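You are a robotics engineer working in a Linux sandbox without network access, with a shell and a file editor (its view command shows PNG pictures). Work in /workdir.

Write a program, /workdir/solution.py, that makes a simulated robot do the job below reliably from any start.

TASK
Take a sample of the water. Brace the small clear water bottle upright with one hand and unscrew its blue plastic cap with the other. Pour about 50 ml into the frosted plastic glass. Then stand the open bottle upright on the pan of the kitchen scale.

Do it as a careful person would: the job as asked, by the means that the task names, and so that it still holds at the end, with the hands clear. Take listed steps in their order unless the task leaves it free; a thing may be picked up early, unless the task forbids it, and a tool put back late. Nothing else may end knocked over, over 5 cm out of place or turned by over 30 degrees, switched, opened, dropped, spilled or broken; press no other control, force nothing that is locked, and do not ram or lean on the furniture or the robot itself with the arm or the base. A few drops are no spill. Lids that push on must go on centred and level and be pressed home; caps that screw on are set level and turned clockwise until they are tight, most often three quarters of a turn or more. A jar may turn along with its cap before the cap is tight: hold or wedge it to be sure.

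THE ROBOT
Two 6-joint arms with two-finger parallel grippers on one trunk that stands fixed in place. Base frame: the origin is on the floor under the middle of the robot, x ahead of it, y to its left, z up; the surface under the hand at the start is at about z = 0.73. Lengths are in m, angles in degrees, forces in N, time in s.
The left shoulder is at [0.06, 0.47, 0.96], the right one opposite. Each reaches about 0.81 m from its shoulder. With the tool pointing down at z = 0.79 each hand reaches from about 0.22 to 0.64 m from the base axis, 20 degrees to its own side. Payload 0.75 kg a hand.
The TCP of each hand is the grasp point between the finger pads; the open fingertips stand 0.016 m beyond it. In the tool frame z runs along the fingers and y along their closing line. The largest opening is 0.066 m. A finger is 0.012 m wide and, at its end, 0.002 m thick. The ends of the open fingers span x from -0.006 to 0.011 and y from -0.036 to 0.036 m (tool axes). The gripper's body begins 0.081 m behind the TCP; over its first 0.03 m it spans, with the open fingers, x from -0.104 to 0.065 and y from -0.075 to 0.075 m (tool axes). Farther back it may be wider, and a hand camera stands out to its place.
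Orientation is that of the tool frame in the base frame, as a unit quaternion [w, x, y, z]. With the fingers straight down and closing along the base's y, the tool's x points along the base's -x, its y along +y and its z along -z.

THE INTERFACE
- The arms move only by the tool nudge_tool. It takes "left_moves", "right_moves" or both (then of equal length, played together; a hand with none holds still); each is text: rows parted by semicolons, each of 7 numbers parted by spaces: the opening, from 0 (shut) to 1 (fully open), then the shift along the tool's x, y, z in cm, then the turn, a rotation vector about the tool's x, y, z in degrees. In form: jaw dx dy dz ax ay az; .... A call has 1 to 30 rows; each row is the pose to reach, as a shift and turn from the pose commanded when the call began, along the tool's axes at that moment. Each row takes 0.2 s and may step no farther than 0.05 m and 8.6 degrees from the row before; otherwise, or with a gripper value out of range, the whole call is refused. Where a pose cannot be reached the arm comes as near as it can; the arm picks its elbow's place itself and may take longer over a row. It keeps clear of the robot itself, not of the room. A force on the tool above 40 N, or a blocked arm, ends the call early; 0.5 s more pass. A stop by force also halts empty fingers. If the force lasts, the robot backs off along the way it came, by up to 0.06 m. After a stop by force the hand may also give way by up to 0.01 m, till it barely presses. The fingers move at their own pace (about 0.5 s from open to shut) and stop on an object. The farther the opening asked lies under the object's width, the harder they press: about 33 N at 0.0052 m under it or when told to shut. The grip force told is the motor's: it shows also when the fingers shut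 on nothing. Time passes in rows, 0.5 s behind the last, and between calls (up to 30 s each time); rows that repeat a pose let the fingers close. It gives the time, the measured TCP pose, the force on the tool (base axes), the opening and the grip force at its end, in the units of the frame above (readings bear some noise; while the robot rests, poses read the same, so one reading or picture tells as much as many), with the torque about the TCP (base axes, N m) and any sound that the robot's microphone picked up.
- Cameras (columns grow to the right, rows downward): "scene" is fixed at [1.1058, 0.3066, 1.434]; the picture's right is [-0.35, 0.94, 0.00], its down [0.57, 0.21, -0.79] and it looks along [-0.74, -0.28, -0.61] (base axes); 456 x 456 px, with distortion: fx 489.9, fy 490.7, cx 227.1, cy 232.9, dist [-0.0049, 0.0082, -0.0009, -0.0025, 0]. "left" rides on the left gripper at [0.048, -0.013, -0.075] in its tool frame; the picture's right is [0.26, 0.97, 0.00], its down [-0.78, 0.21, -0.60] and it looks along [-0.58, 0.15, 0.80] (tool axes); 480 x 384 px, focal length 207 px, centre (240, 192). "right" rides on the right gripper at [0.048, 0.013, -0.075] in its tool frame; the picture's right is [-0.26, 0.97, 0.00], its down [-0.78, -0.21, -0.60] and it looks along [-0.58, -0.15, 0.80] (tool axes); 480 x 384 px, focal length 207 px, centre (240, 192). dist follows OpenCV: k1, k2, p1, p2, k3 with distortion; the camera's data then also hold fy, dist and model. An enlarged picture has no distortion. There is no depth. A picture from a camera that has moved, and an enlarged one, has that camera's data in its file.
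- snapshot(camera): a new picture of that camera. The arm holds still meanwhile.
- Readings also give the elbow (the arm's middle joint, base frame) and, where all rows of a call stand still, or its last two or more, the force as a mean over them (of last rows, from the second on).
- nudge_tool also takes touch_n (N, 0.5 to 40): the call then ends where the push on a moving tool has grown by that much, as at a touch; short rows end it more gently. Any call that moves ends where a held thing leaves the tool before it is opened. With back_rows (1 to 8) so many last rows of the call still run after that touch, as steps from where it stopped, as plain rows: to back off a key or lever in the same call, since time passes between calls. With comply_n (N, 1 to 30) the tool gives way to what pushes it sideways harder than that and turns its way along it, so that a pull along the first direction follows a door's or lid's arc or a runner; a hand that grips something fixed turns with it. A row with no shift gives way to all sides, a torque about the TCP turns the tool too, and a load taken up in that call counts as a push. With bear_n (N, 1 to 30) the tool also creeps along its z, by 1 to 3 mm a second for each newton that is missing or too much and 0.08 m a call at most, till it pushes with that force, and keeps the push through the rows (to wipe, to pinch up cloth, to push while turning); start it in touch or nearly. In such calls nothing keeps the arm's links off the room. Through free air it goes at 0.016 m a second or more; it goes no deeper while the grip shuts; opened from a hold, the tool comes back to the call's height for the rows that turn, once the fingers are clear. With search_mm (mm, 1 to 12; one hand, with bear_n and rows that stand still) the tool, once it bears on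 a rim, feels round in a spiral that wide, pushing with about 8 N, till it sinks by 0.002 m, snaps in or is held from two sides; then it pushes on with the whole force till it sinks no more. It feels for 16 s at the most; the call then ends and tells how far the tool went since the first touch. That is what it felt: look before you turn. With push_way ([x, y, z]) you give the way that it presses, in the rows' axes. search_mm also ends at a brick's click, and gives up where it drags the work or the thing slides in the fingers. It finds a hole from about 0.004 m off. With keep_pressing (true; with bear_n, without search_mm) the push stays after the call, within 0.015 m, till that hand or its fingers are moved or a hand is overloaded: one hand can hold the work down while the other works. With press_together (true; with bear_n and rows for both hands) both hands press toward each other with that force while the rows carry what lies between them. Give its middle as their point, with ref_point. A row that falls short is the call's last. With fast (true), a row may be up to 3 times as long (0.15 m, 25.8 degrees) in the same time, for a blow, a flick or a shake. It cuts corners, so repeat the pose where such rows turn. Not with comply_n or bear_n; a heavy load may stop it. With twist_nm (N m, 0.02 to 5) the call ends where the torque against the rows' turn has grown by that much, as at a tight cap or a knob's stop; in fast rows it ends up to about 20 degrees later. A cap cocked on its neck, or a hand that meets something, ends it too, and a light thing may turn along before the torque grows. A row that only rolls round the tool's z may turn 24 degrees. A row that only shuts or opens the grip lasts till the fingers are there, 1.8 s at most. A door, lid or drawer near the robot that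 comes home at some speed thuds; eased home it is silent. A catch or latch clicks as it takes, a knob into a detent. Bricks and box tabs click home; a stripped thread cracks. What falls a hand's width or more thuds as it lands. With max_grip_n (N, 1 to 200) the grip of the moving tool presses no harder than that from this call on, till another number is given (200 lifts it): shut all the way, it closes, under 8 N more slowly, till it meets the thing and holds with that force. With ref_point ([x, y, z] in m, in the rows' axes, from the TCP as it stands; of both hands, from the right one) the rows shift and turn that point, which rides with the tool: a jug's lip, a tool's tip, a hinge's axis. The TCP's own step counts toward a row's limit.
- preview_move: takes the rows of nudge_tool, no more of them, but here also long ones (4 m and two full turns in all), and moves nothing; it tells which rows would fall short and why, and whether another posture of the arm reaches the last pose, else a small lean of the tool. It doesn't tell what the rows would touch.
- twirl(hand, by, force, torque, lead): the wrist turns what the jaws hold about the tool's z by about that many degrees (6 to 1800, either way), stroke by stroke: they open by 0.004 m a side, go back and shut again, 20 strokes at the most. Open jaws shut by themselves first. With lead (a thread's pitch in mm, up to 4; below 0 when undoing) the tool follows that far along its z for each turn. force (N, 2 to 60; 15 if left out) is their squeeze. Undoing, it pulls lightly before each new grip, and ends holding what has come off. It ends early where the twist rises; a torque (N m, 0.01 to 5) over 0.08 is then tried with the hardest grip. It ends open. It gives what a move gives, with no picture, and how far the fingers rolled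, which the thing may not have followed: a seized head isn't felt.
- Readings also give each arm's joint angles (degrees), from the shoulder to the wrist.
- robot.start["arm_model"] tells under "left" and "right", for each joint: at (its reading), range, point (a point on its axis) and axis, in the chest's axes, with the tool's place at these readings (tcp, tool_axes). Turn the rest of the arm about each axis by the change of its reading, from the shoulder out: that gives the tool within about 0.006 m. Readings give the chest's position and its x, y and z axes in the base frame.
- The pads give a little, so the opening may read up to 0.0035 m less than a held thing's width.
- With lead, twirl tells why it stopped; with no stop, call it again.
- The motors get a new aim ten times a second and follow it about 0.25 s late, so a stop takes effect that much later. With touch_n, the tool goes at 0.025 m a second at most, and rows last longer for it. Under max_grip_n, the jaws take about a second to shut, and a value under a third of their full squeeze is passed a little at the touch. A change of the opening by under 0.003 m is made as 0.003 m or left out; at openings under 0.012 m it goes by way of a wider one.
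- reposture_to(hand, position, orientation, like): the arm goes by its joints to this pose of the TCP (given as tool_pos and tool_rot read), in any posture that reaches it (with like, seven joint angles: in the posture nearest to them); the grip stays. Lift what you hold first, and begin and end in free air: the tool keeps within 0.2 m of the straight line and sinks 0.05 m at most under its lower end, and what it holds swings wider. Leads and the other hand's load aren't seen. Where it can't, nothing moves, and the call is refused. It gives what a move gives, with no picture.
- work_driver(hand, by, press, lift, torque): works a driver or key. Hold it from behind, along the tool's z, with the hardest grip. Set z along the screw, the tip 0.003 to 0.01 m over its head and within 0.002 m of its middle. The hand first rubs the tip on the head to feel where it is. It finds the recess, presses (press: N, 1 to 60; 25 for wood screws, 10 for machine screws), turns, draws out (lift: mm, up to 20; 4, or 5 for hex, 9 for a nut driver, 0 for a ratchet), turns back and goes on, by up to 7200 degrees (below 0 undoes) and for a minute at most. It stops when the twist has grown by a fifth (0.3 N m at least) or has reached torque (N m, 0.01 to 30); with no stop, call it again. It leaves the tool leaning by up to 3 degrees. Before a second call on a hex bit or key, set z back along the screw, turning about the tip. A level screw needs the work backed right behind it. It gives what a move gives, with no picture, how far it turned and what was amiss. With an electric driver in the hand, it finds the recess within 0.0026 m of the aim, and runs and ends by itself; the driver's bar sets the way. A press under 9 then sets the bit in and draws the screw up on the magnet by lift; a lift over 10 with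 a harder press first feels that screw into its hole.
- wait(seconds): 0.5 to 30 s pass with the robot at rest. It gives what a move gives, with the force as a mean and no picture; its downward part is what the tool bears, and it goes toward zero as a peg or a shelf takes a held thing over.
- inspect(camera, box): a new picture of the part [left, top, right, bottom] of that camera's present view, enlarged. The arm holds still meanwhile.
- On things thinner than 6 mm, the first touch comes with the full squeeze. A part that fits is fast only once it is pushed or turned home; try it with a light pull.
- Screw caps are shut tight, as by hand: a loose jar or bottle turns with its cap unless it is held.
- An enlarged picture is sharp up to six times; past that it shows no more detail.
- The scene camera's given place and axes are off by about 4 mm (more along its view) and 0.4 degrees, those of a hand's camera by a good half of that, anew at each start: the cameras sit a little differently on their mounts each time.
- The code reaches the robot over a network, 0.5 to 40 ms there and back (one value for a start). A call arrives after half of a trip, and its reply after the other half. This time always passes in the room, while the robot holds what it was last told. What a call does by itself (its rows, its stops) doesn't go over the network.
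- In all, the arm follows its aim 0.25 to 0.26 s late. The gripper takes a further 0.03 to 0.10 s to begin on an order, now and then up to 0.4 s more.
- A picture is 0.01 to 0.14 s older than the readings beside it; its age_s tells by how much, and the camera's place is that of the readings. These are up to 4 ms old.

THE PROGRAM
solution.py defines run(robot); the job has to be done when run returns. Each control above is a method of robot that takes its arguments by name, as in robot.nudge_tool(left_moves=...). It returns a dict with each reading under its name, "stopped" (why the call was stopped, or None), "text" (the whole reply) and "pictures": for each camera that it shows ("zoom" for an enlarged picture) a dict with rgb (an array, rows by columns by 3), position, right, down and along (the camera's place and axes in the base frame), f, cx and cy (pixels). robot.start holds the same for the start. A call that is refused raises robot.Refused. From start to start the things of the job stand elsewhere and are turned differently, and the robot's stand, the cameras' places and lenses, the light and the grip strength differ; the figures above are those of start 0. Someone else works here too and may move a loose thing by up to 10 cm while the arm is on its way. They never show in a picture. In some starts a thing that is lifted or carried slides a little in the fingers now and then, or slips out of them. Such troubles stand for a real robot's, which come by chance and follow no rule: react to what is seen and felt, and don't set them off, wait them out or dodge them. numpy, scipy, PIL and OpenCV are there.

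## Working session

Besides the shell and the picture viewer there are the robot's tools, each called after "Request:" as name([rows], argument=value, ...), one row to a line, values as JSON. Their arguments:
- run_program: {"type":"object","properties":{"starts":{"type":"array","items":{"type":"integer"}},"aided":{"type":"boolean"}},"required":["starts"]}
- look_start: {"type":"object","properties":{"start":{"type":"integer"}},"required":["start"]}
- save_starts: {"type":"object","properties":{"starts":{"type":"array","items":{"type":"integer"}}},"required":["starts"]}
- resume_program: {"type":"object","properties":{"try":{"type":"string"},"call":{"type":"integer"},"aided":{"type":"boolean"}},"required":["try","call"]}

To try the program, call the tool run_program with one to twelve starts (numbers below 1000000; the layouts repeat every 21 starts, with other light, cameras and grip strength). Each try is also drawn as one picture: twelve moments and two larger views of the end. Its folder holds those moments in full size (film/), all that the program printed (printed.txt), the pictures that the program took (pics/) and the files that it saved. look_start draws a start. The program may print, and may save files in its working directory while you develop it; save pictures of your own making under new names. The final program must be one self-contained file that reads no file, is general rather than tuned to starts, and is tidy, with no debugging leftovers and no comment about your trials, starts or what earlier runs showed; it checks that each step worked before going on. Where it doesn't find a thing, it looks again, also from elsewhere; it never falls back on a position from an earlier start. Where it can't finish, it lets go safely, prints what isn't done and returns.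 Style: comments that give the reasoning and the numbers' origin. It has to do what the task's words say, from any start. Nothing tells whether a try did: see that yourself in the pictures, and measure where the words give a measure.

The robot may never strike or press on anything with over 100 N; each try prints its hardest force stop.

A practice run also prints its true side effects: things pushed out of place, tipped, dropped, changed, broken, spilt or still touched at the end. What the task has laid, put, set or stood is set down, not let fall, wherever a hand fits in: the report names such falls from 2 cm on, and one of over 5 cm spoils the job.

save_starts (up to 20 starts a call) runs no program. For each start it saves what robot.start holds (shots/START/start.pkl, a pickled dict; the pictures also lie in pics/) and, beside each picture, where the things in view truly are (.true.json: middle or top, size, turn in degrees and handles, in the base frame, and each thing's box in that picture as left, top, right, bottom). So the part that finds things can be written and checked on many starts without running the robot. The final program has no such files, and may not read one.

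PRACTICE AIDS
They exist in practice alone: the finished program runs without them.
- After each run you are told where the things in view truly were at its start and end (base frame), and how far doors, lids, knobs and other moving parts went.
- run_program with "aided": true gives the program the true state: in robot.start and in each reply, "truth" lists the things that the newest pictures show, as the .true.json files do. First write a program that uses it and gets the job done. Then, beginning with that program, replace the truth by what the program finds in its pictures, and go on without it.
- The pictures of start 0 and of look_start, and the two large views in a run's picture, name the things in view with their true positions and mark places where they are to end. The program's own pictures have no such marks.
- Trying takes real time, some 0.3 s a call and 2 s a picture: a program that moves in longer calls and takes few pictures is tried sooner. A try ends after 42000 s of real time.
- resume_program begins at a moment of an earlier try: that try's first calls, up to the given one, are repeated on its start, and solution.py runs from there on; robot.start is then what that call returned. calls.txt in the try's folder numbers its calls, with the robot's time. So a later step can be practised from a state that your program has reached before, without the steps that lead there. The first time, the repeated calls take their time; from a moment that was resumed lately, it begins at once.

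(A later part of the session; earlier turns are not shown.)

```bash
cd /workdir && for s in 500 504 509; do echo == $s; awk '/>> stand_on_scale/{f=1} f' runs/060_start$s/log.txt | cut -c1-200 | grep -v "^   TEXT" | head -60; done
```

```text
== 500
#245 t=196.0 >> stand_on_scale
#245 t=196.0 >> lift
HELD # 246 gap 0.0513 marks 417 band -1.0 firm used [ 0. -0. -0.] change [ 0.3 -0.3] [-0.   0.4]
#246 t=196.2 << lift None bottle None None None @ None
#246 t=196.2 >> locate scale (<<run_path>.Arm object at 0x7f857bdce490>,)
#247 t=196.7 sight scene scale True  miss 1.3 err [nan nan nan]
#247 t=196.7 << locate None bottle None None None @ None
#248 t=200.6   l.move at [616.  64. 933.] off [-1.7  2.  -2.4] dq [-0.1 -0.3  0.7 -0.4 -0.1 -0.5] sag [-0.2 -1.4 -1.  -0.3 -0.3  0.5] gap 0.0513 F [-18.8, 10.3, 1.4] q [ 28.  45.  77. -55. -32.  49.]
#249 t=201.3 sight scene scale True  miss 1.6 err [nan nan nan]
#249 t=201.3 >> put_down
HELD # 250 gap 0.0513 marks 417 band 0.0 firm used [-0. -0. -1.] change [-0.4 -0.2] [-1.   0.2]
#250 t=201.5 >> set_down [0.6139 0.0675 0.748 ] -56.01313236859408
#251 t=203.0   l.move at [618.  64. 875.] off [ 0.8  1.5 -2.2] dq [-0.1  0.1 -0.  -0.2  0.2  0.2] sag [-0.1 -1.5 -1.  -0.1 -0.5  0.3] gap 0.0513 F [-17.0, 9.5, 4.1] q [ 28.  52.  76. -49. -35.  42.]
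#252 t=204.0   l.settle at [618.  63. 877.] off [ 0.4  0.2 -0.7] dq [-0.1  0.2 -0.1  0.1 -0.2 -0.3] sag [-0.  -1.5 -1.  -0.2 -0.3  0.5] gap 0.0513 F [-12.2, 7.5, 5.1] q [ 28.  52.  76. -49. -35.  42.]
#253 t=206.3   l.move at [619.  62. 851.] off [ 1.7 -0.9  4.7] dq [ 0.  -0.1 -0.4  0.2 -0.1  0.1] sag [-0.  -1.5 -1.  -0.2 -0.3  0.5] gap 0.0513 F [-14.8, 9.1, 8.7] q [ 28.  56.  74. -46. -37.  39.]
#253 t=206.3   l.sink at [619.  62. 851.] off [ 1.7 -0.9  4.7] dq [ 0.  -0.1 -0.4  0.2 -0.1  0.1] sag [-0.  -1.5 -1.  -0.2 -0.3  0.5] gap 0.0513 F [-14.8, 9.1, 8.7] q [ 28.  56.  74. -46. -37.  39.]
#254 t=208.1   l.release at [619.  60. 853.] off [ 1.5 -2.4  6.2] dq [ 0.  -0.1 -0.7 -0.3 -0.3  0.5] sag [-0.  -1.5 -1.  -0.2 -0.3  0.5] gap 0.066 F [-14.3, 7.4, 7.3] q [ 28.  56.  74. -47. -37.  39.]
#255 t=211.2   l.move at [569. 136. 853.] off [ 1.6 -1.8  1. ] dq [ 0.1  0.2 -0.6 -0.2  0.2  0.6] sag [-0.1 -1.6 -0.5 -0.1 -0.5  0.1] gap 0.066 F [14.1, -7.7, -11.2] q [ 23.  45.  98. -43. -48.  30.]
#255 t=211.2 << set_down None bottle None None None @ None
#255 t=211.2 << put_down None bottle None None None @ None
#256 t=212.2   l.move at [568. 137. 856.] off [ 1.4 -1.2  2.8] dq [ 0.  -0.  -0.4 -0.1 -0.1  0.1] sag [-0.1 -1.6 -0.2 -0.  -0.4  0. ] gap 0.066 F [13.0, -6.3, -10.0] q [ 22.  45.  99. -43. -50.  28.]
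LABEL 257 0.025 [ 1.8 -0.5 -0.3] 1.78
   RAISE stand_on_scale the bottle is not seen upright on the pan
#257 t=212.8 >> stand_on_scale
#257 t=212.8 >> lift
#257 t=212.8 >> take_anew
#258 t=214.2   l.move at [543. 171. 882.] off [-1.1  0.  -0.6] dq [ 0.   0.   0.2  0.2 -0.3 -0.6] sag [-0.1 -1.6 -0.4 -0.2 -0.2  0.5] gap 0.066 F [13.4, -6.5, -11.2] q [ 19.  37. 109. -45. -52.  28.]
#258 t=214.2   l.settle at [543. 171. 882.] off [-1.1  0.  -0.6] dq [ 0.   0.   0.2  0.2 -0.3 -0.6] sag [-0.1 -1.6 -0.4 -0.2 -0.2  0.5] gap 0.066 F [13.4, -6.5, -11.2] q [ 19.  37. 109. -45. -52.  28.
LABEL 259 0.05 [-4.5  6.2  1. ] 1.62
#259 t=215.9 >> close_on_bottle [0.6094 0.0737 0.748 ] -55.79741366674636
#260 t=217.3   l.move at [563. 145. 857.] off [1.6 1.2 4.1] dq [-0.2 -0.4 -0.1 -0.3  0.   0.4] sag [ 0.  -1.3 -0.3  0.1 -0.2  0.1] gap 0.066 F [-11.9, 7.2, 7.0] q [ 22.  44. 101. -42. -51.  28.]
#261 t=218.2   l.settle at [563. 144. 853.] off [ 1.4 -0.2  0.2] dq [ 0.   0.1 -0.3  0.2  0.   0. ] sag [ 0.  -1.4 -0.1 -0.1 -0.2  0.1] gap 0.066 F [-12.1, 6.0, 7.4] q [ 22.  44. 101. -42. -51.  27.]
LABEL 262 0.025 [ 6.  -6.2 -0.6] 1.82
#263 t=219.9   l.move at [583. 114. 854.] off [-1.7  0.8  0.5] dq [-0.1 -0.3  0.5 -0.3 -0.1 -0.1] sag [ 0.1 -1.1 -0.5  0.2 -0.1  0.2] gap 0.066 F [-14.1, 8.3, 7.0] q [ 24.  48.  92. -43. -46.  31.]
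#263 t=219.9   l.settle at [583. 114. 854.] off [-1.7  0.8  0.5] dq [-0.1 -0.3  0.5 -0.3 -0.1 -0.1] sag [ 0.1 -1.1 -0.5  0.2 -0.1  0.2] gap 0.066 F [-14.1, 8.3, 7.0] q [ 24.  48.  92. -43. -46.  31.]
LABEL 264 0.025 [-0.1 -0.3 -0.1] 1.75
#265 t=221.5   l.move at [587. 108. 853.] off [-0.3 -0.1  0.4] dq [ 0.1 -0.1  0.2  0.3  0.2 -0.1] sag [ 0.  -1.  -0.6 -0.  -0.2  0.3] gap 0.066 F [-14.5, 8.3, 7.1] q [ 25.  48.  91. -42. -45.  31.]
#265 t=221.5   l.settle at [587. 108. 853.] off [-0.3 -0.1  0.4] dq [ 0.1 -0.1  0.2  0.3  0.2 -0.1] sag [ 0.  -1.  -0.6 -0.  -0.2  0.3] gap 0.066 F [-14.5, 8.3, 7.1] q [ 25.  48.  91. -42. -45.  31.]
#266 t=224.2   l.move at [618.  63. 852.] off [ 0.   0.2 -1. ] dq [-0.1  0.2 -0.2 -0.6 -0.1  0.4] sag [ 0.1 -1.1 -0.5  0.5 -0.2 -0. ] gap 0.066 F [-16.6, 10.6, 7.6] q [ 28.  55.  75. -46. -37.  38.]
#267 t=227.0   l.grip at [618.  63. 852.] off [ 0.3 -0.5 -0.7] dq [-0.1  0.2 -0.4 -0.7 -0.1  0.8] sag [ 0.1 -1.1 -0.5  0.5 -0.2 -0. ] gap 0.0517 F [-9.6, 6.6, 6.1] q [ 28.  55.  75. -46. -37.  39.]
#267 t=227.0 << close_on_bottle True bottle None None None @ None
#267 t=227.0 << take_anew None bottle None None None @ None
HELD # 268 gap 0.0517 marks 431 band 0 firm used [0. 0. 0.] change None
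#269 t=228.1   l.move at [618.  63. 852.] off [ -0.4   0.6 -11.9] dq [-0.   1.3 -0.3  0.4 -0.2 -0.5] sag [ 0.1 -2.2 -0.2  0.2 -0.   0.4] gap 0.0517 F [18.2, -8.5, -11.8] q [ 28.  55.  75. -47. -37.  3
#271 t=230.0   l.settle at [617.  63. 861.] off [-1.3  0.3 -3.1] dq [ 0.   0.1  0.2 -0.3  0.1  0. ] sag [ 0.1 -2.8 -0.6  0.4 -0.4  0.2] gap 0.0517 F [1.2, -1.2, -11.6] q [ 28.  54.  75. -47. -37.  40.
HELD # 272 gap 0.0517 marks 431 band 0.0 firm used [-0.  0. -0.] change [-0.  0.] [-0.1 -0. ]
#273 t=232.0   l.move at [616.  62. 936.] off [-0.7 -1.   2. ] dq [ 0.  -0.1 -0.1 -0.4 -0.1  0.6] sag [ 0.1 -2.7 -0.6  0.7 -0.3 -0.2] gap 0.0517 F [19.6, -10.6, -12.7] q [ 28.  45.  77. -55. -33.  50.
#273 t=232.0   l.settle at [616.  62. 936.] off [-0.7 -1.   2. ] dq [ 0.  -0.1 -0.1 -0.4 -0.1  0.6] sag [ 0.1 -2.7 -0.6  0.7 -0.3 -0.2] gap 0.0517 F [19.6, -10.6, -12.7] q [ 28.  45.  77. -55. -33.  5
HELD # 274 gap 0.0517 marks 431 band 0.0 firm used [0. 0. 0.] change [0.1 0. ] [0.2 0. ]
#274 t=232.2 << lift None bottle None None None @ None
#274 t=232.2 >> locate scale (<<run_path>.Arm object at 0x7f857bdce490>,)
#275 t=232.9 sight scene scale True  miss 2.0 err [nan nan nan]
#275 t=232.9 << locate None bottle None None None @ None
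#276 t=234.3   l.move at [614.  60. 947.] off [-2.  -1.5 12.7] dq [ 0.2 -1.3  0.5  0.5  0.  -0.4] sag [-0.1 -1.6 -1.   0.4 -0.3  0.1] gap 0.0517 F [-19.8, 8.3, 2.7] q [ 25.  47.  71. -70. -41.  61.]
#277 t=235.2 sight scene scale True  miss 2.1 err [nan nan nan]
#277 t=235.2 >> put_down
HELD # 278 gap 0.0517 marks 431 band 0.0 firm used [ 0. -0.  1.] change [ 0.3 -0. ] [0.5 0.1]
#278 t=235.3 >> set_down [0.6138 0.0674 0.748 ] -66.05704588076975
#279 t=236.9   l.move at [616.  63. 881.] off [0.4 0.7 3.5] dq [-0.1 -0.3  0.  -0.2 -0.2  0.2] sag [ 0.  -1.3 -1.   0.5 -0.2 -0. ] gap 0.0515 F [-16.4, 6.6, 5.1] q [ 25.  55.  69. -65. -44.  54.]
#280 t=237.9   l.settle at [617.  63. 878.] off [0.7 0.5 0.2] dq [-0.1  0.1 -0.   0.3 -0.1 -0.1] sag [ 0.1 -1.4 -1.   0.2 -0.1  0. ] gap 0.0515 F [-18.1, 10.1, 4.9] q [ 25.  55.  69. -64. -43.  54.]
== 504
#307 t=292.5 >> stand_on_scale
#307 t=292.5 >> lift
HELD # 308 gap 0.0499 marks 543 band 4.0 firm used [ 5. -4. -3.] change [ 5.2 -3.6] [-3.5 -2.5]
#308 t=292.7 << lift None bottle None None None @ None
#308 t=292.7 >> locate scale (<<run_path>.Arm object at 0x7f13a91ba490>,)
#309 t=293.5 sight scene scale True  miss 1.4 err [nan nan nan]
#309 t=293.5 << locate None bottle None None None @ None
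#310 t=298.1   l.move at [662. 115. 930.] off [-1.9  0.3 -7.9] dq [ 0.   0.3  0.5 -0.2  0.1 -0.3] sag [-0.  -1.6 -0.6 -0.1 -0.6  0.2] gap 0.0495 F [-19.3, 10.8, 2.5] q [ 34.  44.  77.  39. -21. -34.]
#311 t=299.0 sight scene scale True  miss 1.7 err [nan nan nan]
#311 t=299.0 >> put_down
HELD # 312 gap 0.0495 marks 543 band 13.0 firm used [12. -3. -5.] change [12.  -2.7] [-5. -0.]
#312 t=299.2 >> set_down [0.6558 0.1181 0.748 ] -20.547163362825565
#313 t=300.6   l.move at [666. 115. 888.] off [-0.2  0.8  0.1] dq [-0.  -0.1  0.2 -0.1 -0.3  0.3] sag [-0.  -1.5 -0.8 -0.1 -0.4 -0. ] gap 0.0495 F [-19.6, 10.1, 4.9] q [ 34.  49.  76.  34. -24. -29.]
#313 t=300.6   l.settle at [666. 115. 888.] off [-0.2  0.8  0.1] dq [-0.  -0.1  0.2 -0.1 -0.3  0.3] sag [-0.  -1.5 -0.8 -0.1 -0.4 -0. ] gap 0.0495 F [-19.6, 10.1, 4.9] q [ 34.  49.  76.  34. -24. -29.
#314 t=303.0   l.move at [668. 114. 863.] off [ 1.6 -0.2  6.8] dq [-0.  -0.4 -0.2  0.4 -0.1 -0.6] sag [-0.  -1.5 -0.8 -0.1 -0.4 -0. ] gap 0.0495 F [-15.9, 9.1, 9.3] q [ 34.  53.  75.  31. -26. -25.]
#314 t=303.0   l.sink at [668. 114. 863.] off [ 1.6 -0.2  6.8] dq [-0.  -0.4 -0.2  0.4 -0.1 -0.6] sag [-0.  -1.5 -0.8 -0.1 -0.4 -0. ] gap 0.0495 F [-15.9, 9.1, 9.3] q [ 34.  53.  75.  31. -26. -25.]
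#315 t=305.1   l.release at [668. 114. 864.] off [ 1.6 -0.3  7.3] dq [ 0.  -0.4 -0.2  0.4 -0.2 -0.7] sag [-0.  -1.5 -0.8 -0.1 -0.4 -0. ] gap 0.0655 F [4.8, -3.9, 0.2] q [ 34.  53.  75.  31. -27. -25.]
#316 t=308.3   l.move at [584. 145. 864.] off [ 2.4 -0.3  2.2] dq [-0.1  0.2 -0.5  0.  -0.3 -0.2] sag [ 0.1 -1.7 -0.4 -0.1 -0.1  0.1] gap 0.0655 F [14.5, -10.3, -10.6] q [ 37.  41. 101.  25. -40. -16.
#316 t=308.3 << set_down None bottle None None None @ None
#316 t=308.3 << put_down None bottle None None None @ None
#317 t=309.2   l.move at [577. 148. 860.] off [ 0.9 -0.4  6.7] dq [-0.  -0.7  0.1 -0.   0.1  0.1] sag [ 0.1 -1.1 -0.4 -0.1 -0.2  0.1] gap 0.0655 F [5.0, -3.0, 5.8] q [ 37.  43. 103.  21. -49. -12.]
LABEL 318 0.025 [-2.3  0.4 -0.4] 1.77
   RAISE stand_on_scale the bottle is not seen upright on the pan
#318 t=309.7 >> stand_on_scale
#318 t=309.7 >> lift
#318 t=309.7 >> take_anew
#319 t=311.1   l.move at [539. 162. 881.] off [ 0.5  0.2 -2.2] dq [-0.   0.4 -0.1 -0.1 -0.4  0.4] sag [ 0.1 -1.5 -0.3  0.   0.1 -0.3] gap 0.0655 F [12.3, -8.0, -10.3] q [ 39.  35. 114.  23. -52. -12.]
#319 t=311.1   l.settle at [539. 162. 881.] off [ 0.5  0.2 -2.2] dq [-0.   0.4 -0.1 -0.1 -0.4  0.4] sag [ 0.1 -1.5 -0.3  0.   0.1 -0.3] gap 0.0655 F [12.3, -8.0, -10.3] q [ 39.  35. 114.  23. -52. -12
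LABEL 320 0.05 [-5.   0.7 -0.2] 1.65
#320 t=312.8 >> close_on_bottle [0.6508 0.1188 0.748 ] -20.7314035841302
#321 t=314.1   l.move at [570. 148. 854.] off [-1.7 -1.   1.5] dq [ 0.1 -0.4  0.3 -0.2  0.2 -0.1] sag [ 0.  -1.2 -0.6  0.2 -0.1 -0.2] gap 0.0655 F [-12.5, 8.4, 7.3] q [ 38.  42. 105.  21. -50. -12.]
#322 t=315.0   l.settle at [571. 149. 853.] off [-0.4  0.2 -0. ] dq [-0.  -0.   0.1 -0.1 -0.1  0.1] sag [ 0.  -1.1 -0.7  0.3  0.  -0.2] gap 0.0655 F [-10.6, 7.9, 6.9] q [ 37.  43. 104.  21. -50. -11.]
LABEL 323 0.025 [ 3.5 -0.5 -0.5] 1.77
#324 t=316.7   l.move at [603. 138. 853.] off [ 0.2  0.1 -0.3] dq [ 0.1  0.1 -0.1  0.4  0.  -0.3] sag [-0.  -1.2 -0.6 -0.   0.  -0. ] gap 0.0655 F [-14.2, 8.9, 7.3] q [ 36.  46.  96.  22. -45. -13.]
#324 t=316.7   l.settle at [603. 138. 853.] off [ 0.2  0.1 -0.3] dq [ 0.1  0.1 -0.1  0.4  0.  -0.3] sag [-0.  -1.2 -0.6 -0.   0.  -0. ] gap 0.0655 F [-14.2, 8.9, 7.3] q [ 36.  46.  96.  22. -45. -13.]
LABEL 325 0.025 [ 1.2 -0.5 -0.4] 1.68
#326 t=318.2   l.move at [609. 135. 853.] off [-0.1 -0.8 -0.3] dq [ 0.1  0.  -0.1  0.4  0.2 -0.3] sag [-0.1 -1.2 -0.5 -0.4 -0.1  0.2] gap 0.0655 F [-14.6, 8.9, 6.7] q [ 36.  47.  94.  22. -44. -14.]
#332 t=323.7   l.settle at [609. 137. 854.] off [0.6 1.4 1.2] dq [-0.1 -0.1  0.1 -0.2 -0.2  0.3] sag [ 0.1 -1.8 -0.3  0.1 -0.2 -0.1] gap 0.0655 F [12.9, -8.7, -9.5] q [ 36.  47.  94.  21. -44. -13.]
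#333 t=326.5   l.move at [659. 114. 857.] off [-1.3 -1.7  4. ] dq [ 0.2 -0.5  0.3  0.2  0.2 -0.2] sag [-0.  -1.3 -0.5 -0.1 -0.3  0.1] gap 0.0655 F [-18.2, 10.6, 7.5] q [ 34.  54.  78.  24. -35. -18.]
#334 t=328.8   l.grip at [660. 116. 857.] off [ 0.1 -0.4  4.2] dq [-0.  -0.4  0.1 -0.2  0.1  0.1] sag [-0.  -1.3 -0.5 -0.1 -0.3  0.1] gap 0.0519 F [-12.5, 8.5, 7.8] q [ 34.  54.  78.  23. -35. -18.]
#334 t=328.8 << close_on_bottle True bottle None None None @ None
#334 t=328.8 << take_anew None bottle None None None @ None
HELD # 335 gap 0.0519 marks 636 band 0 firm used [0. 0. 0.] change None
#336 t=330.1   l.move at [659. 117. 858.] off [ -1.2   1.1 -11.7] dq [-0.1  1.   0.  -0.4 -0.   0.7] sag [-0.  -2.1 -0.5  0.2 -0.3 -0.4] gap 0.0519 F [15.7, -11.2, -14.2] q [ 34.  53.  78.  24. -34. -
#338 t=332.0   l.settle at [661. 117. 869.] off [0.6 1.2 0. ] dq [-0.1 -0.1  0.1 -0.1  0.1  0.1] sag [-0.  -2.5 -0.5 -0.3 -0.6 -0. ] gap 0.0534 F [13.1, -7.7, -12.1] q [ 34.  52.  78.  24. -34. -18.]
HELD # 339 gap 0.0534 marks 636 band 3.0 firm used [ 4. -1. -2.] change [ 3.7 -1. ] [-1.7  0.1]
#340 t=333.9   l.move at [663. 116. 940.] off [-0.6  0.4 -2.6] dq [-0.   0.1  0.3 -0.5 -0.3  0.3] sag [-0.  -2.6 -0.7  0.1 -0.4 -0.3] gap 0.0515 F [-3.1, 0.4, -12.5] q [ 34.  44.  78.  33. -24. -29.]
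#340 t=333.9   l.settle at [663. 116. 940.] off [-0.6  0.4 -2.6] dq [-0.   0.1  0.3 -0.5 -0.3  0.3] sag [-0.  -2.6 -0.7  0.1 -0.4 -0.3] gap 0.0515 F [-3.1, 0.4, -12.5] q [ 34.  44.  78.  33. -24. -29.
HELD # 341 gap 0.0515 marks 636 band 14.0 firm used [13.  2. -2.] change [12.5  2.1] [-2.1 -2.3]
#341 t=334.1 << lift None bottle None None None @ None
#341 t=334.1 >> locate scale (<<run_path>.Arm object at 0x7f13a91ba490>,)
#342 t=334.7 sight scene scale True  miss 2.0 err [nan nan nan]
#342 t=334.7 << locate None bottle None None None @ None
#343 t=335.6   l.move at [663. 117. 952.] off [1.3 1.  0.5] dq [-0.2  0.  -0.2  0.   0.3 -0. ] sag [ 0.1 -2.7 -0.5  0.1 -0.6 -0.2] gap 0.0507 F [1.5, 0.7, -12.0] q [ 34.  42.  78.  37. -23. -32.]
#344 t=336.5 sight scene scale True  miss 2.1 err [nan nan nan]
#344 t=336.5 >> put_down
HELD # 345 gap 0.0507 marks 636 band 16.0 SLIPPED used [ 11.  -2. -14.] change [10.7 -2.2] [-14.1  -4.8]
#345 t=336.7 >> set_down [0.6567 0.1182 0.748 ] -20.51386855947944
#346 t=338.2   l.move at [669. 113. 901.] off [-0.3  0.  11.2] dq [ 0.1 -1.1  0.5 -0.8 -0.4  0.7] sag [ 0.  -1.8 -0.9  0.7 -0.3 -0.8] gap 0.0507 F [-17.2, 8.3, 5.2] q [ 34.  47.  71.  68. -14. -63.]
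#352 t=343.7   l.settle at [669. 115. 886.] off [-0.4  1.6 -3.2] dq [-0.1  0.1  0.3  0.1 -0.1 -0.1] sag [ 0.1 -1.8 -0.6  0.4 -0.3 -0.5] gap 0.0507 F [10.4, -8.0, -8.6] q [ 34.  48.  71.  69. -14. -64.
== 509
#301 t=265.2 >> stand_on_scale
#301 t=265.2 >> lift
HELD # 302 gap 0.0509 marks 640 band 1.0 firm used [ 0. -2. -5.] change [ 0.4 -2.2] [-5.3  4.2]
#302 t=265.4 << lift None bottle None None None @ None
#302 t=265.4 >> locate scale (<<run_path>.Arm object at 0x7fa4a824e490>,)
#303 t=266.2 sight scene scale True  miss 1.1 err [nan nan nan]
#303 t=266.2 << locate None bottle None None None @ None
#304 t=270.2   l.move at [667. 109. 934.] off [-2.3 -0.7 -2.4] dq [ 0.2 -0.1  0.5  1.  -0.3 -0.5] sag [ 0.1 -1.5 -0.8 -0.2 -0.2  0.1] gap 0.0509 F [-19.0, 11.9, 0.4] q [ 30.  43.  77.   4. -16.   0.]
#305 t=270.9 sight scene scale True  miss 1.4 err [nan nan nan]
#305 t=270.9 >> put_down
HELD # 306 gap 0.0509 marks 640 band 0.0 firm used [ 1. -2. -5.] change [ 0.8 -2.2] [-4.6  4.3]
#306 t=271.1 >> set_down [0.6614 0.1155 0.748 ] -30.602806923105266
#307 t=272.7   l.move at [670. 108. 879.] off [ 0.4 -2.2 -1.5] dq [ 0.1  0.4 -0.6 -0.7  0.3  0.7] sag [ 0.  -1.9 -0.4  0.4 -0.4 -0.4] gap 0.0509 F [-17.2, 8.2, 3.5] q [ 29.  50.  76.   2. -23.   1.]
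#313 t=278.3   l.settle at [670. 112. 881.] off [0.4 1.7 0.4] dq [-0.1 -0.1  0.2  0.   0.  -0. ] sag [ 0.  -2.9 -0.4  0.7 -0.4 -0.5] gap 0.0507 F [3.4, -1.8, -13.5] q [ 29.  50.  77.   3. -23.   1.]
#314 t=280.7   l.move at [672. 113. 862.] off [ 1.9  2.  12.6] dq [-0.1 -1.2  0.4  1.  -0.3 -0.9] sag [ 0.  -2.9 -0.4  0.7 -0.4 -0.5] gap 0.0507 F [-16.4, 8.6, 5.5] q [ 29.  52.  76.   4. -26.  -0.]
#316 t=282.6   l.sink at [672. 111. 857.] off [1.8 0.2 7.3] dq [-0.1 -0.5 -0.1  0.1 -0.1 -0.1] sag [ 0.  -1.6 -0.6 -0.  -0.1 -0. ] gap 0.0509 F [-19.3, 10.0, 6.5] q [ 29.  53.  76.   3. -26.   1.]
#317 t=284.3   l.release at [673. 110. 858.] off [ 2.8 -0.4  8.5] dq [-0.2 -0.4 -0.5 -0.6  0.   0.5] sag [ 0.  -1.6 -0.6 -0.  -0.1 -0. ] gap 0.0659 F [-10.2, 5.5, 4.1] q [ 29.  53.  75.   2. -26.   1.
#318 t=287.5   l.move at [595. 156. 853.] off [ 2.3 -0.6 -1.6] dq [-0.   0.4 -0.7  0.2  0.4 -0.3] sag [ 0.  -1.9 -0.1 -0.2 -0.4  0.2] gap 0.0659 F [14.1, -8.3, -10.5] q [ 29.  42. 102.   3. -40.   0.]
#318 t=287.5 << set_down None bottle None None None @ None
#318 t=287.5 << put_down None bottle None None None @ None
#319 t=288.4   l.move at [589. 158. 858.] off [ 1.  -1.2  5.5] dq [-0.  -0.4 -0.1 -0.4 -0.1  0.2] sag [ 0.  -1.6  0.   0.1 -0.3  0. ] gap 0.0659 F [2.5, -1.8, 6.2] q [ 29.  42. 104.   2. -48.   1.]
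LABEL 320 0.025 [-1.7  0.5  1.2] 1.69
   RAISE stand_on_scale the bottle is not seen upright on the pan
#320 t=288.9 >> stand_on_scale
#320 t=288.9 >> lift
#320 t=288.9 >> take_anew
#321 t=290.4   l.move at [552. 180. 881.] off [-1.9  1.3 -1.8] dq [ 0.  -0.   0.5  0.1 -0.2  0.1] sag [ 0.  -1.6 -0.3  0.  -0.1 -0. ] gap 0.0659 F [12.3, -6.3, -10.7] q [ 29.  34. 116.   3. -50.   1.]
#321 t=290.4   l.settle at [552. 180. 881.] off [-1.9  1.3 -1.8] dq [ 0.  -0.   0.5  0.1 -0.2  0.1] sag [ 0.  -1.6 -0.3  0.  -0.1 -0. ] gap 0.0659 F [12.3, -6.3, -10.7] q [ 29.  34. 116.   3. -50.   1
LABEL 322 0.05 [-7.2  3.3  3.5] 1.85
#322 t=292.2 >> close_on_bottle [0.6542 0.1189 0.748 ] -30.58182443145633
#323 t=293.6   l.move at [581. 162. 856.] off [-0.1 -0.4  3.5] dq [ 0.1 -0.4  0.1  0.1  0.  -0.1] sag [-0.  -1.2 -0.4 -0.1 -0.2  0. ] gap 0.0659 F [-11.5, 7.6, 6.1] q [ 29.  41. 106.   3. -49.   0.]
#324 t=294.5   l.settle at [581. 161. 854.] off [ 0.3 -1.1  1.5] dq [ 0.1 -0.  -0.1  0.2 -0.1 -0.1] sag [-0.  -1.2 -0.3 -0.1 -0.1  0. ] gap 0.0659 F [-12.6, 6.2, 6.9] q [ 29.  42. 106.   3. -49.   0.]
LABEL 325 0.025 [ 4.7 -2.5  1.4] 1.51
#326 t=296.3   l.move at [611. 145. 851.] off [-0.3  0.9 -1.8] dq [-0.1  0.1  0.1 -0.1 -0.2  0.1] sag [ 0.  -1.3 -0.4 -0.   0.  -0. ] gap 0.0659 F [-14.1, 6.2, 7.2] q [ 29.  46.  97.   3. -43.   1.]
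#326 t=296.3   l.settle at [611. 145. 851.] off [-0.3  0.9 -1.8] dq [-0.1  0.1  0.1 -0.1 -0.2  0.1] sag [ 0.  -1.3 -0.4 -0.   0.  -0. ] gap 0.0659 F [-14.1, 6.2, 7.2] q [ 29.  46.  97.   3. -43.   1.]
LABEL 327 0.025 [ 2.5 -1.8  1.4] 1.55
#328 t=297.8   l.move at [620. 141. 852.] off [ 1.2  1.3 -0.6] dq [-0.2  0.1 -0.1 -0.1  0.2  0. ] sag [ 0.  -1.4 -0.3 -0.  -0.2 -0. ] gap 0.0659 F [-14.4, 8.3, 7.1] q [ 29.  47.  95.   3. -42.   1.]
#330 t=299.7   l.settle at [619. 140. 853.] off [ 0.3  0.4 -0.1] dq [ 0.   0.2 -0.   0.4 -0.5 -0.4] sag [ 0.1 -1.4 -0.2  0.1  0.1  0.2] gap 0.0659 F [4.5, -1.2, 4.8] q [ 29.  47.  95.   3. -42.   0.]
#331 t=302.4   l.move at [663. 111. 851.] off [-3.2 -1.4 -2.2] dq [ 0.2 -0.2  0.6  0.   0.2  0.4] sag [-0.1 -1.2 -0.7  0.  -0.  -0.2] gap 0.0659 F [-16.1, 9.4, 6.5] q [ 30.  54.  78.   3. -32.   1.]
#332 t=304.8   l.grip at [663. 110. 851.] off [-2.5 -1.6 -1.8] dq [ 0.2 -0.1  0.4  0.2  0.1  0.3] sag [-0.1 -1.2 -0.7  0.  -0.  -0.2] gap 0.054 F [-6.9, 3.9, 5.3] q [ 30.  54.  78.   3. -32.   1.]
#332 t=304.8 << close_on_bottle True bottle None None None @ None
#332 t=304.8 << take_anew None bottle None None None @ None
HELD # 333 gap 0.054 marks 535 band 0 firm used [0. 0. 0.] change None
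#334 t=305.9   l.move at [661. 111. 851.] off [ -2.2   0.5 -12. ] dq [-0.   0.9  0.1 -0.5  0.1  0.4] sag [-0.1 -1.9 -0.8  0.5 -0.1 -0.5] gap 0.054 F [15.4, -8.8, -10.9] q [ 30.  53.  79.   2. -31.   1
#336 t=307.8   l.settle at [663. 109. 861.] off [-0.5 -1.3 -2. ] dq [ 0.   0.3 -0.2 -0.4  0.   0.3] sag [-0.1 -2.7 -0.7 -0.2 -0.4  0.3] gap 0.054 F [0.8, -0.3, -11.1] q [ 30.  52.  79.   2. -31.   1.]
HELD # 337 gap 0.054 marks 535 band 1.0 firm used [-1. -0. -2.] change [-0.5 -0.1] [-2.2  0.3]
#338 t=309.7   l.move at [667. 106. 932.] off [ 0.8 -1.8 -0.1] dq [ 0.   0.3 -0.6 -0.5  0.2  0.4] sag [-0.1 -3.  -0.3  0.2 -0.5  0. ] gap 0.054 F [-1.8, -0.1, -12.8] q [ 30.  44.  77.   1. -20.   3.]
#338 t=309.7   l.settle at [667. 106. 932.] off [ 0.8 -1.8 -0.1] dq [ 0.   0.3 -0.6 -0.5  0.2  0.4] sag [-0.1 -3.  -0.3  0.2 -0.5  0. ] gap 0.054 F [-1.8, -0.1, -12.8] q [ 30.  44.  77.   1. -20.   3.
HELD # 339 gap 0.054 marks 535 band 0.0 firm used [-1. -0. -2.] change [-0.6 -0.2] [-2.3  0.3]
#339 t=309.9 << lift None bottle None None None @ None
#339 t=309.9 >> locate scale (<<run_path>.Arm object at 0x7fa4a824e490>,)
#340 t=310.7 sight scene scale True  miss 1.6 err [nan nan nan]
#340 t=310.7 << locate None bottle None None None @ None
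#341 t=311.7   l.move at [663. 111. 933.] off [0.  0.2 0.4] dq [ 0.  -0.1  0.   0.3  0.1 -0.1] sag [-0.1 -2.9 -0.3 -0.1 -0.6  0.1] gap 0.054 F [22.7, -11.0, -10.8] q [ 30.  43.  80.   4. -20.   1.]
#342 t=312.5 sight scene scale True  miss 1.7 err [nan nan nan]
#342 t=312.5 >> put_down
HELD # 343 gap 0.054 marks 535 band 0.0 firm used [-1. -0. -2.] change [-0.7 -0.2] [-2.5  0.3]
#343 t=312.6 >> set_down [0.6613 0.1154 0.748 ] -30.58869423384395
#344 t=314.2   l.move at [664. 110. 887.] off [ 0.7 -0.9 12. ] dq [-0.1 -1.1  0.1 -0.7  0.1  0.6] sag [-0.  -2.1 -0.3  0.5 -0.7 -0.4] gap 0.054 F [-16.4, 10.5, 4.8] q [ 29.  49.  79.   2. -26.   2.]
#346 t=316.1   l.settle at [664. 112. 876.] off [0.7 0.5 1.2] dq [-0.1 -0.  -0.  -0.2 -0.2  0.2] sag [ 0.1 -2.  -0.3  0.8 -0.2 -0.8] gap 0.054 F [-18.0, 11.0, 3.4] q [ 29.  50.  79.   3. -27.   1.]
```

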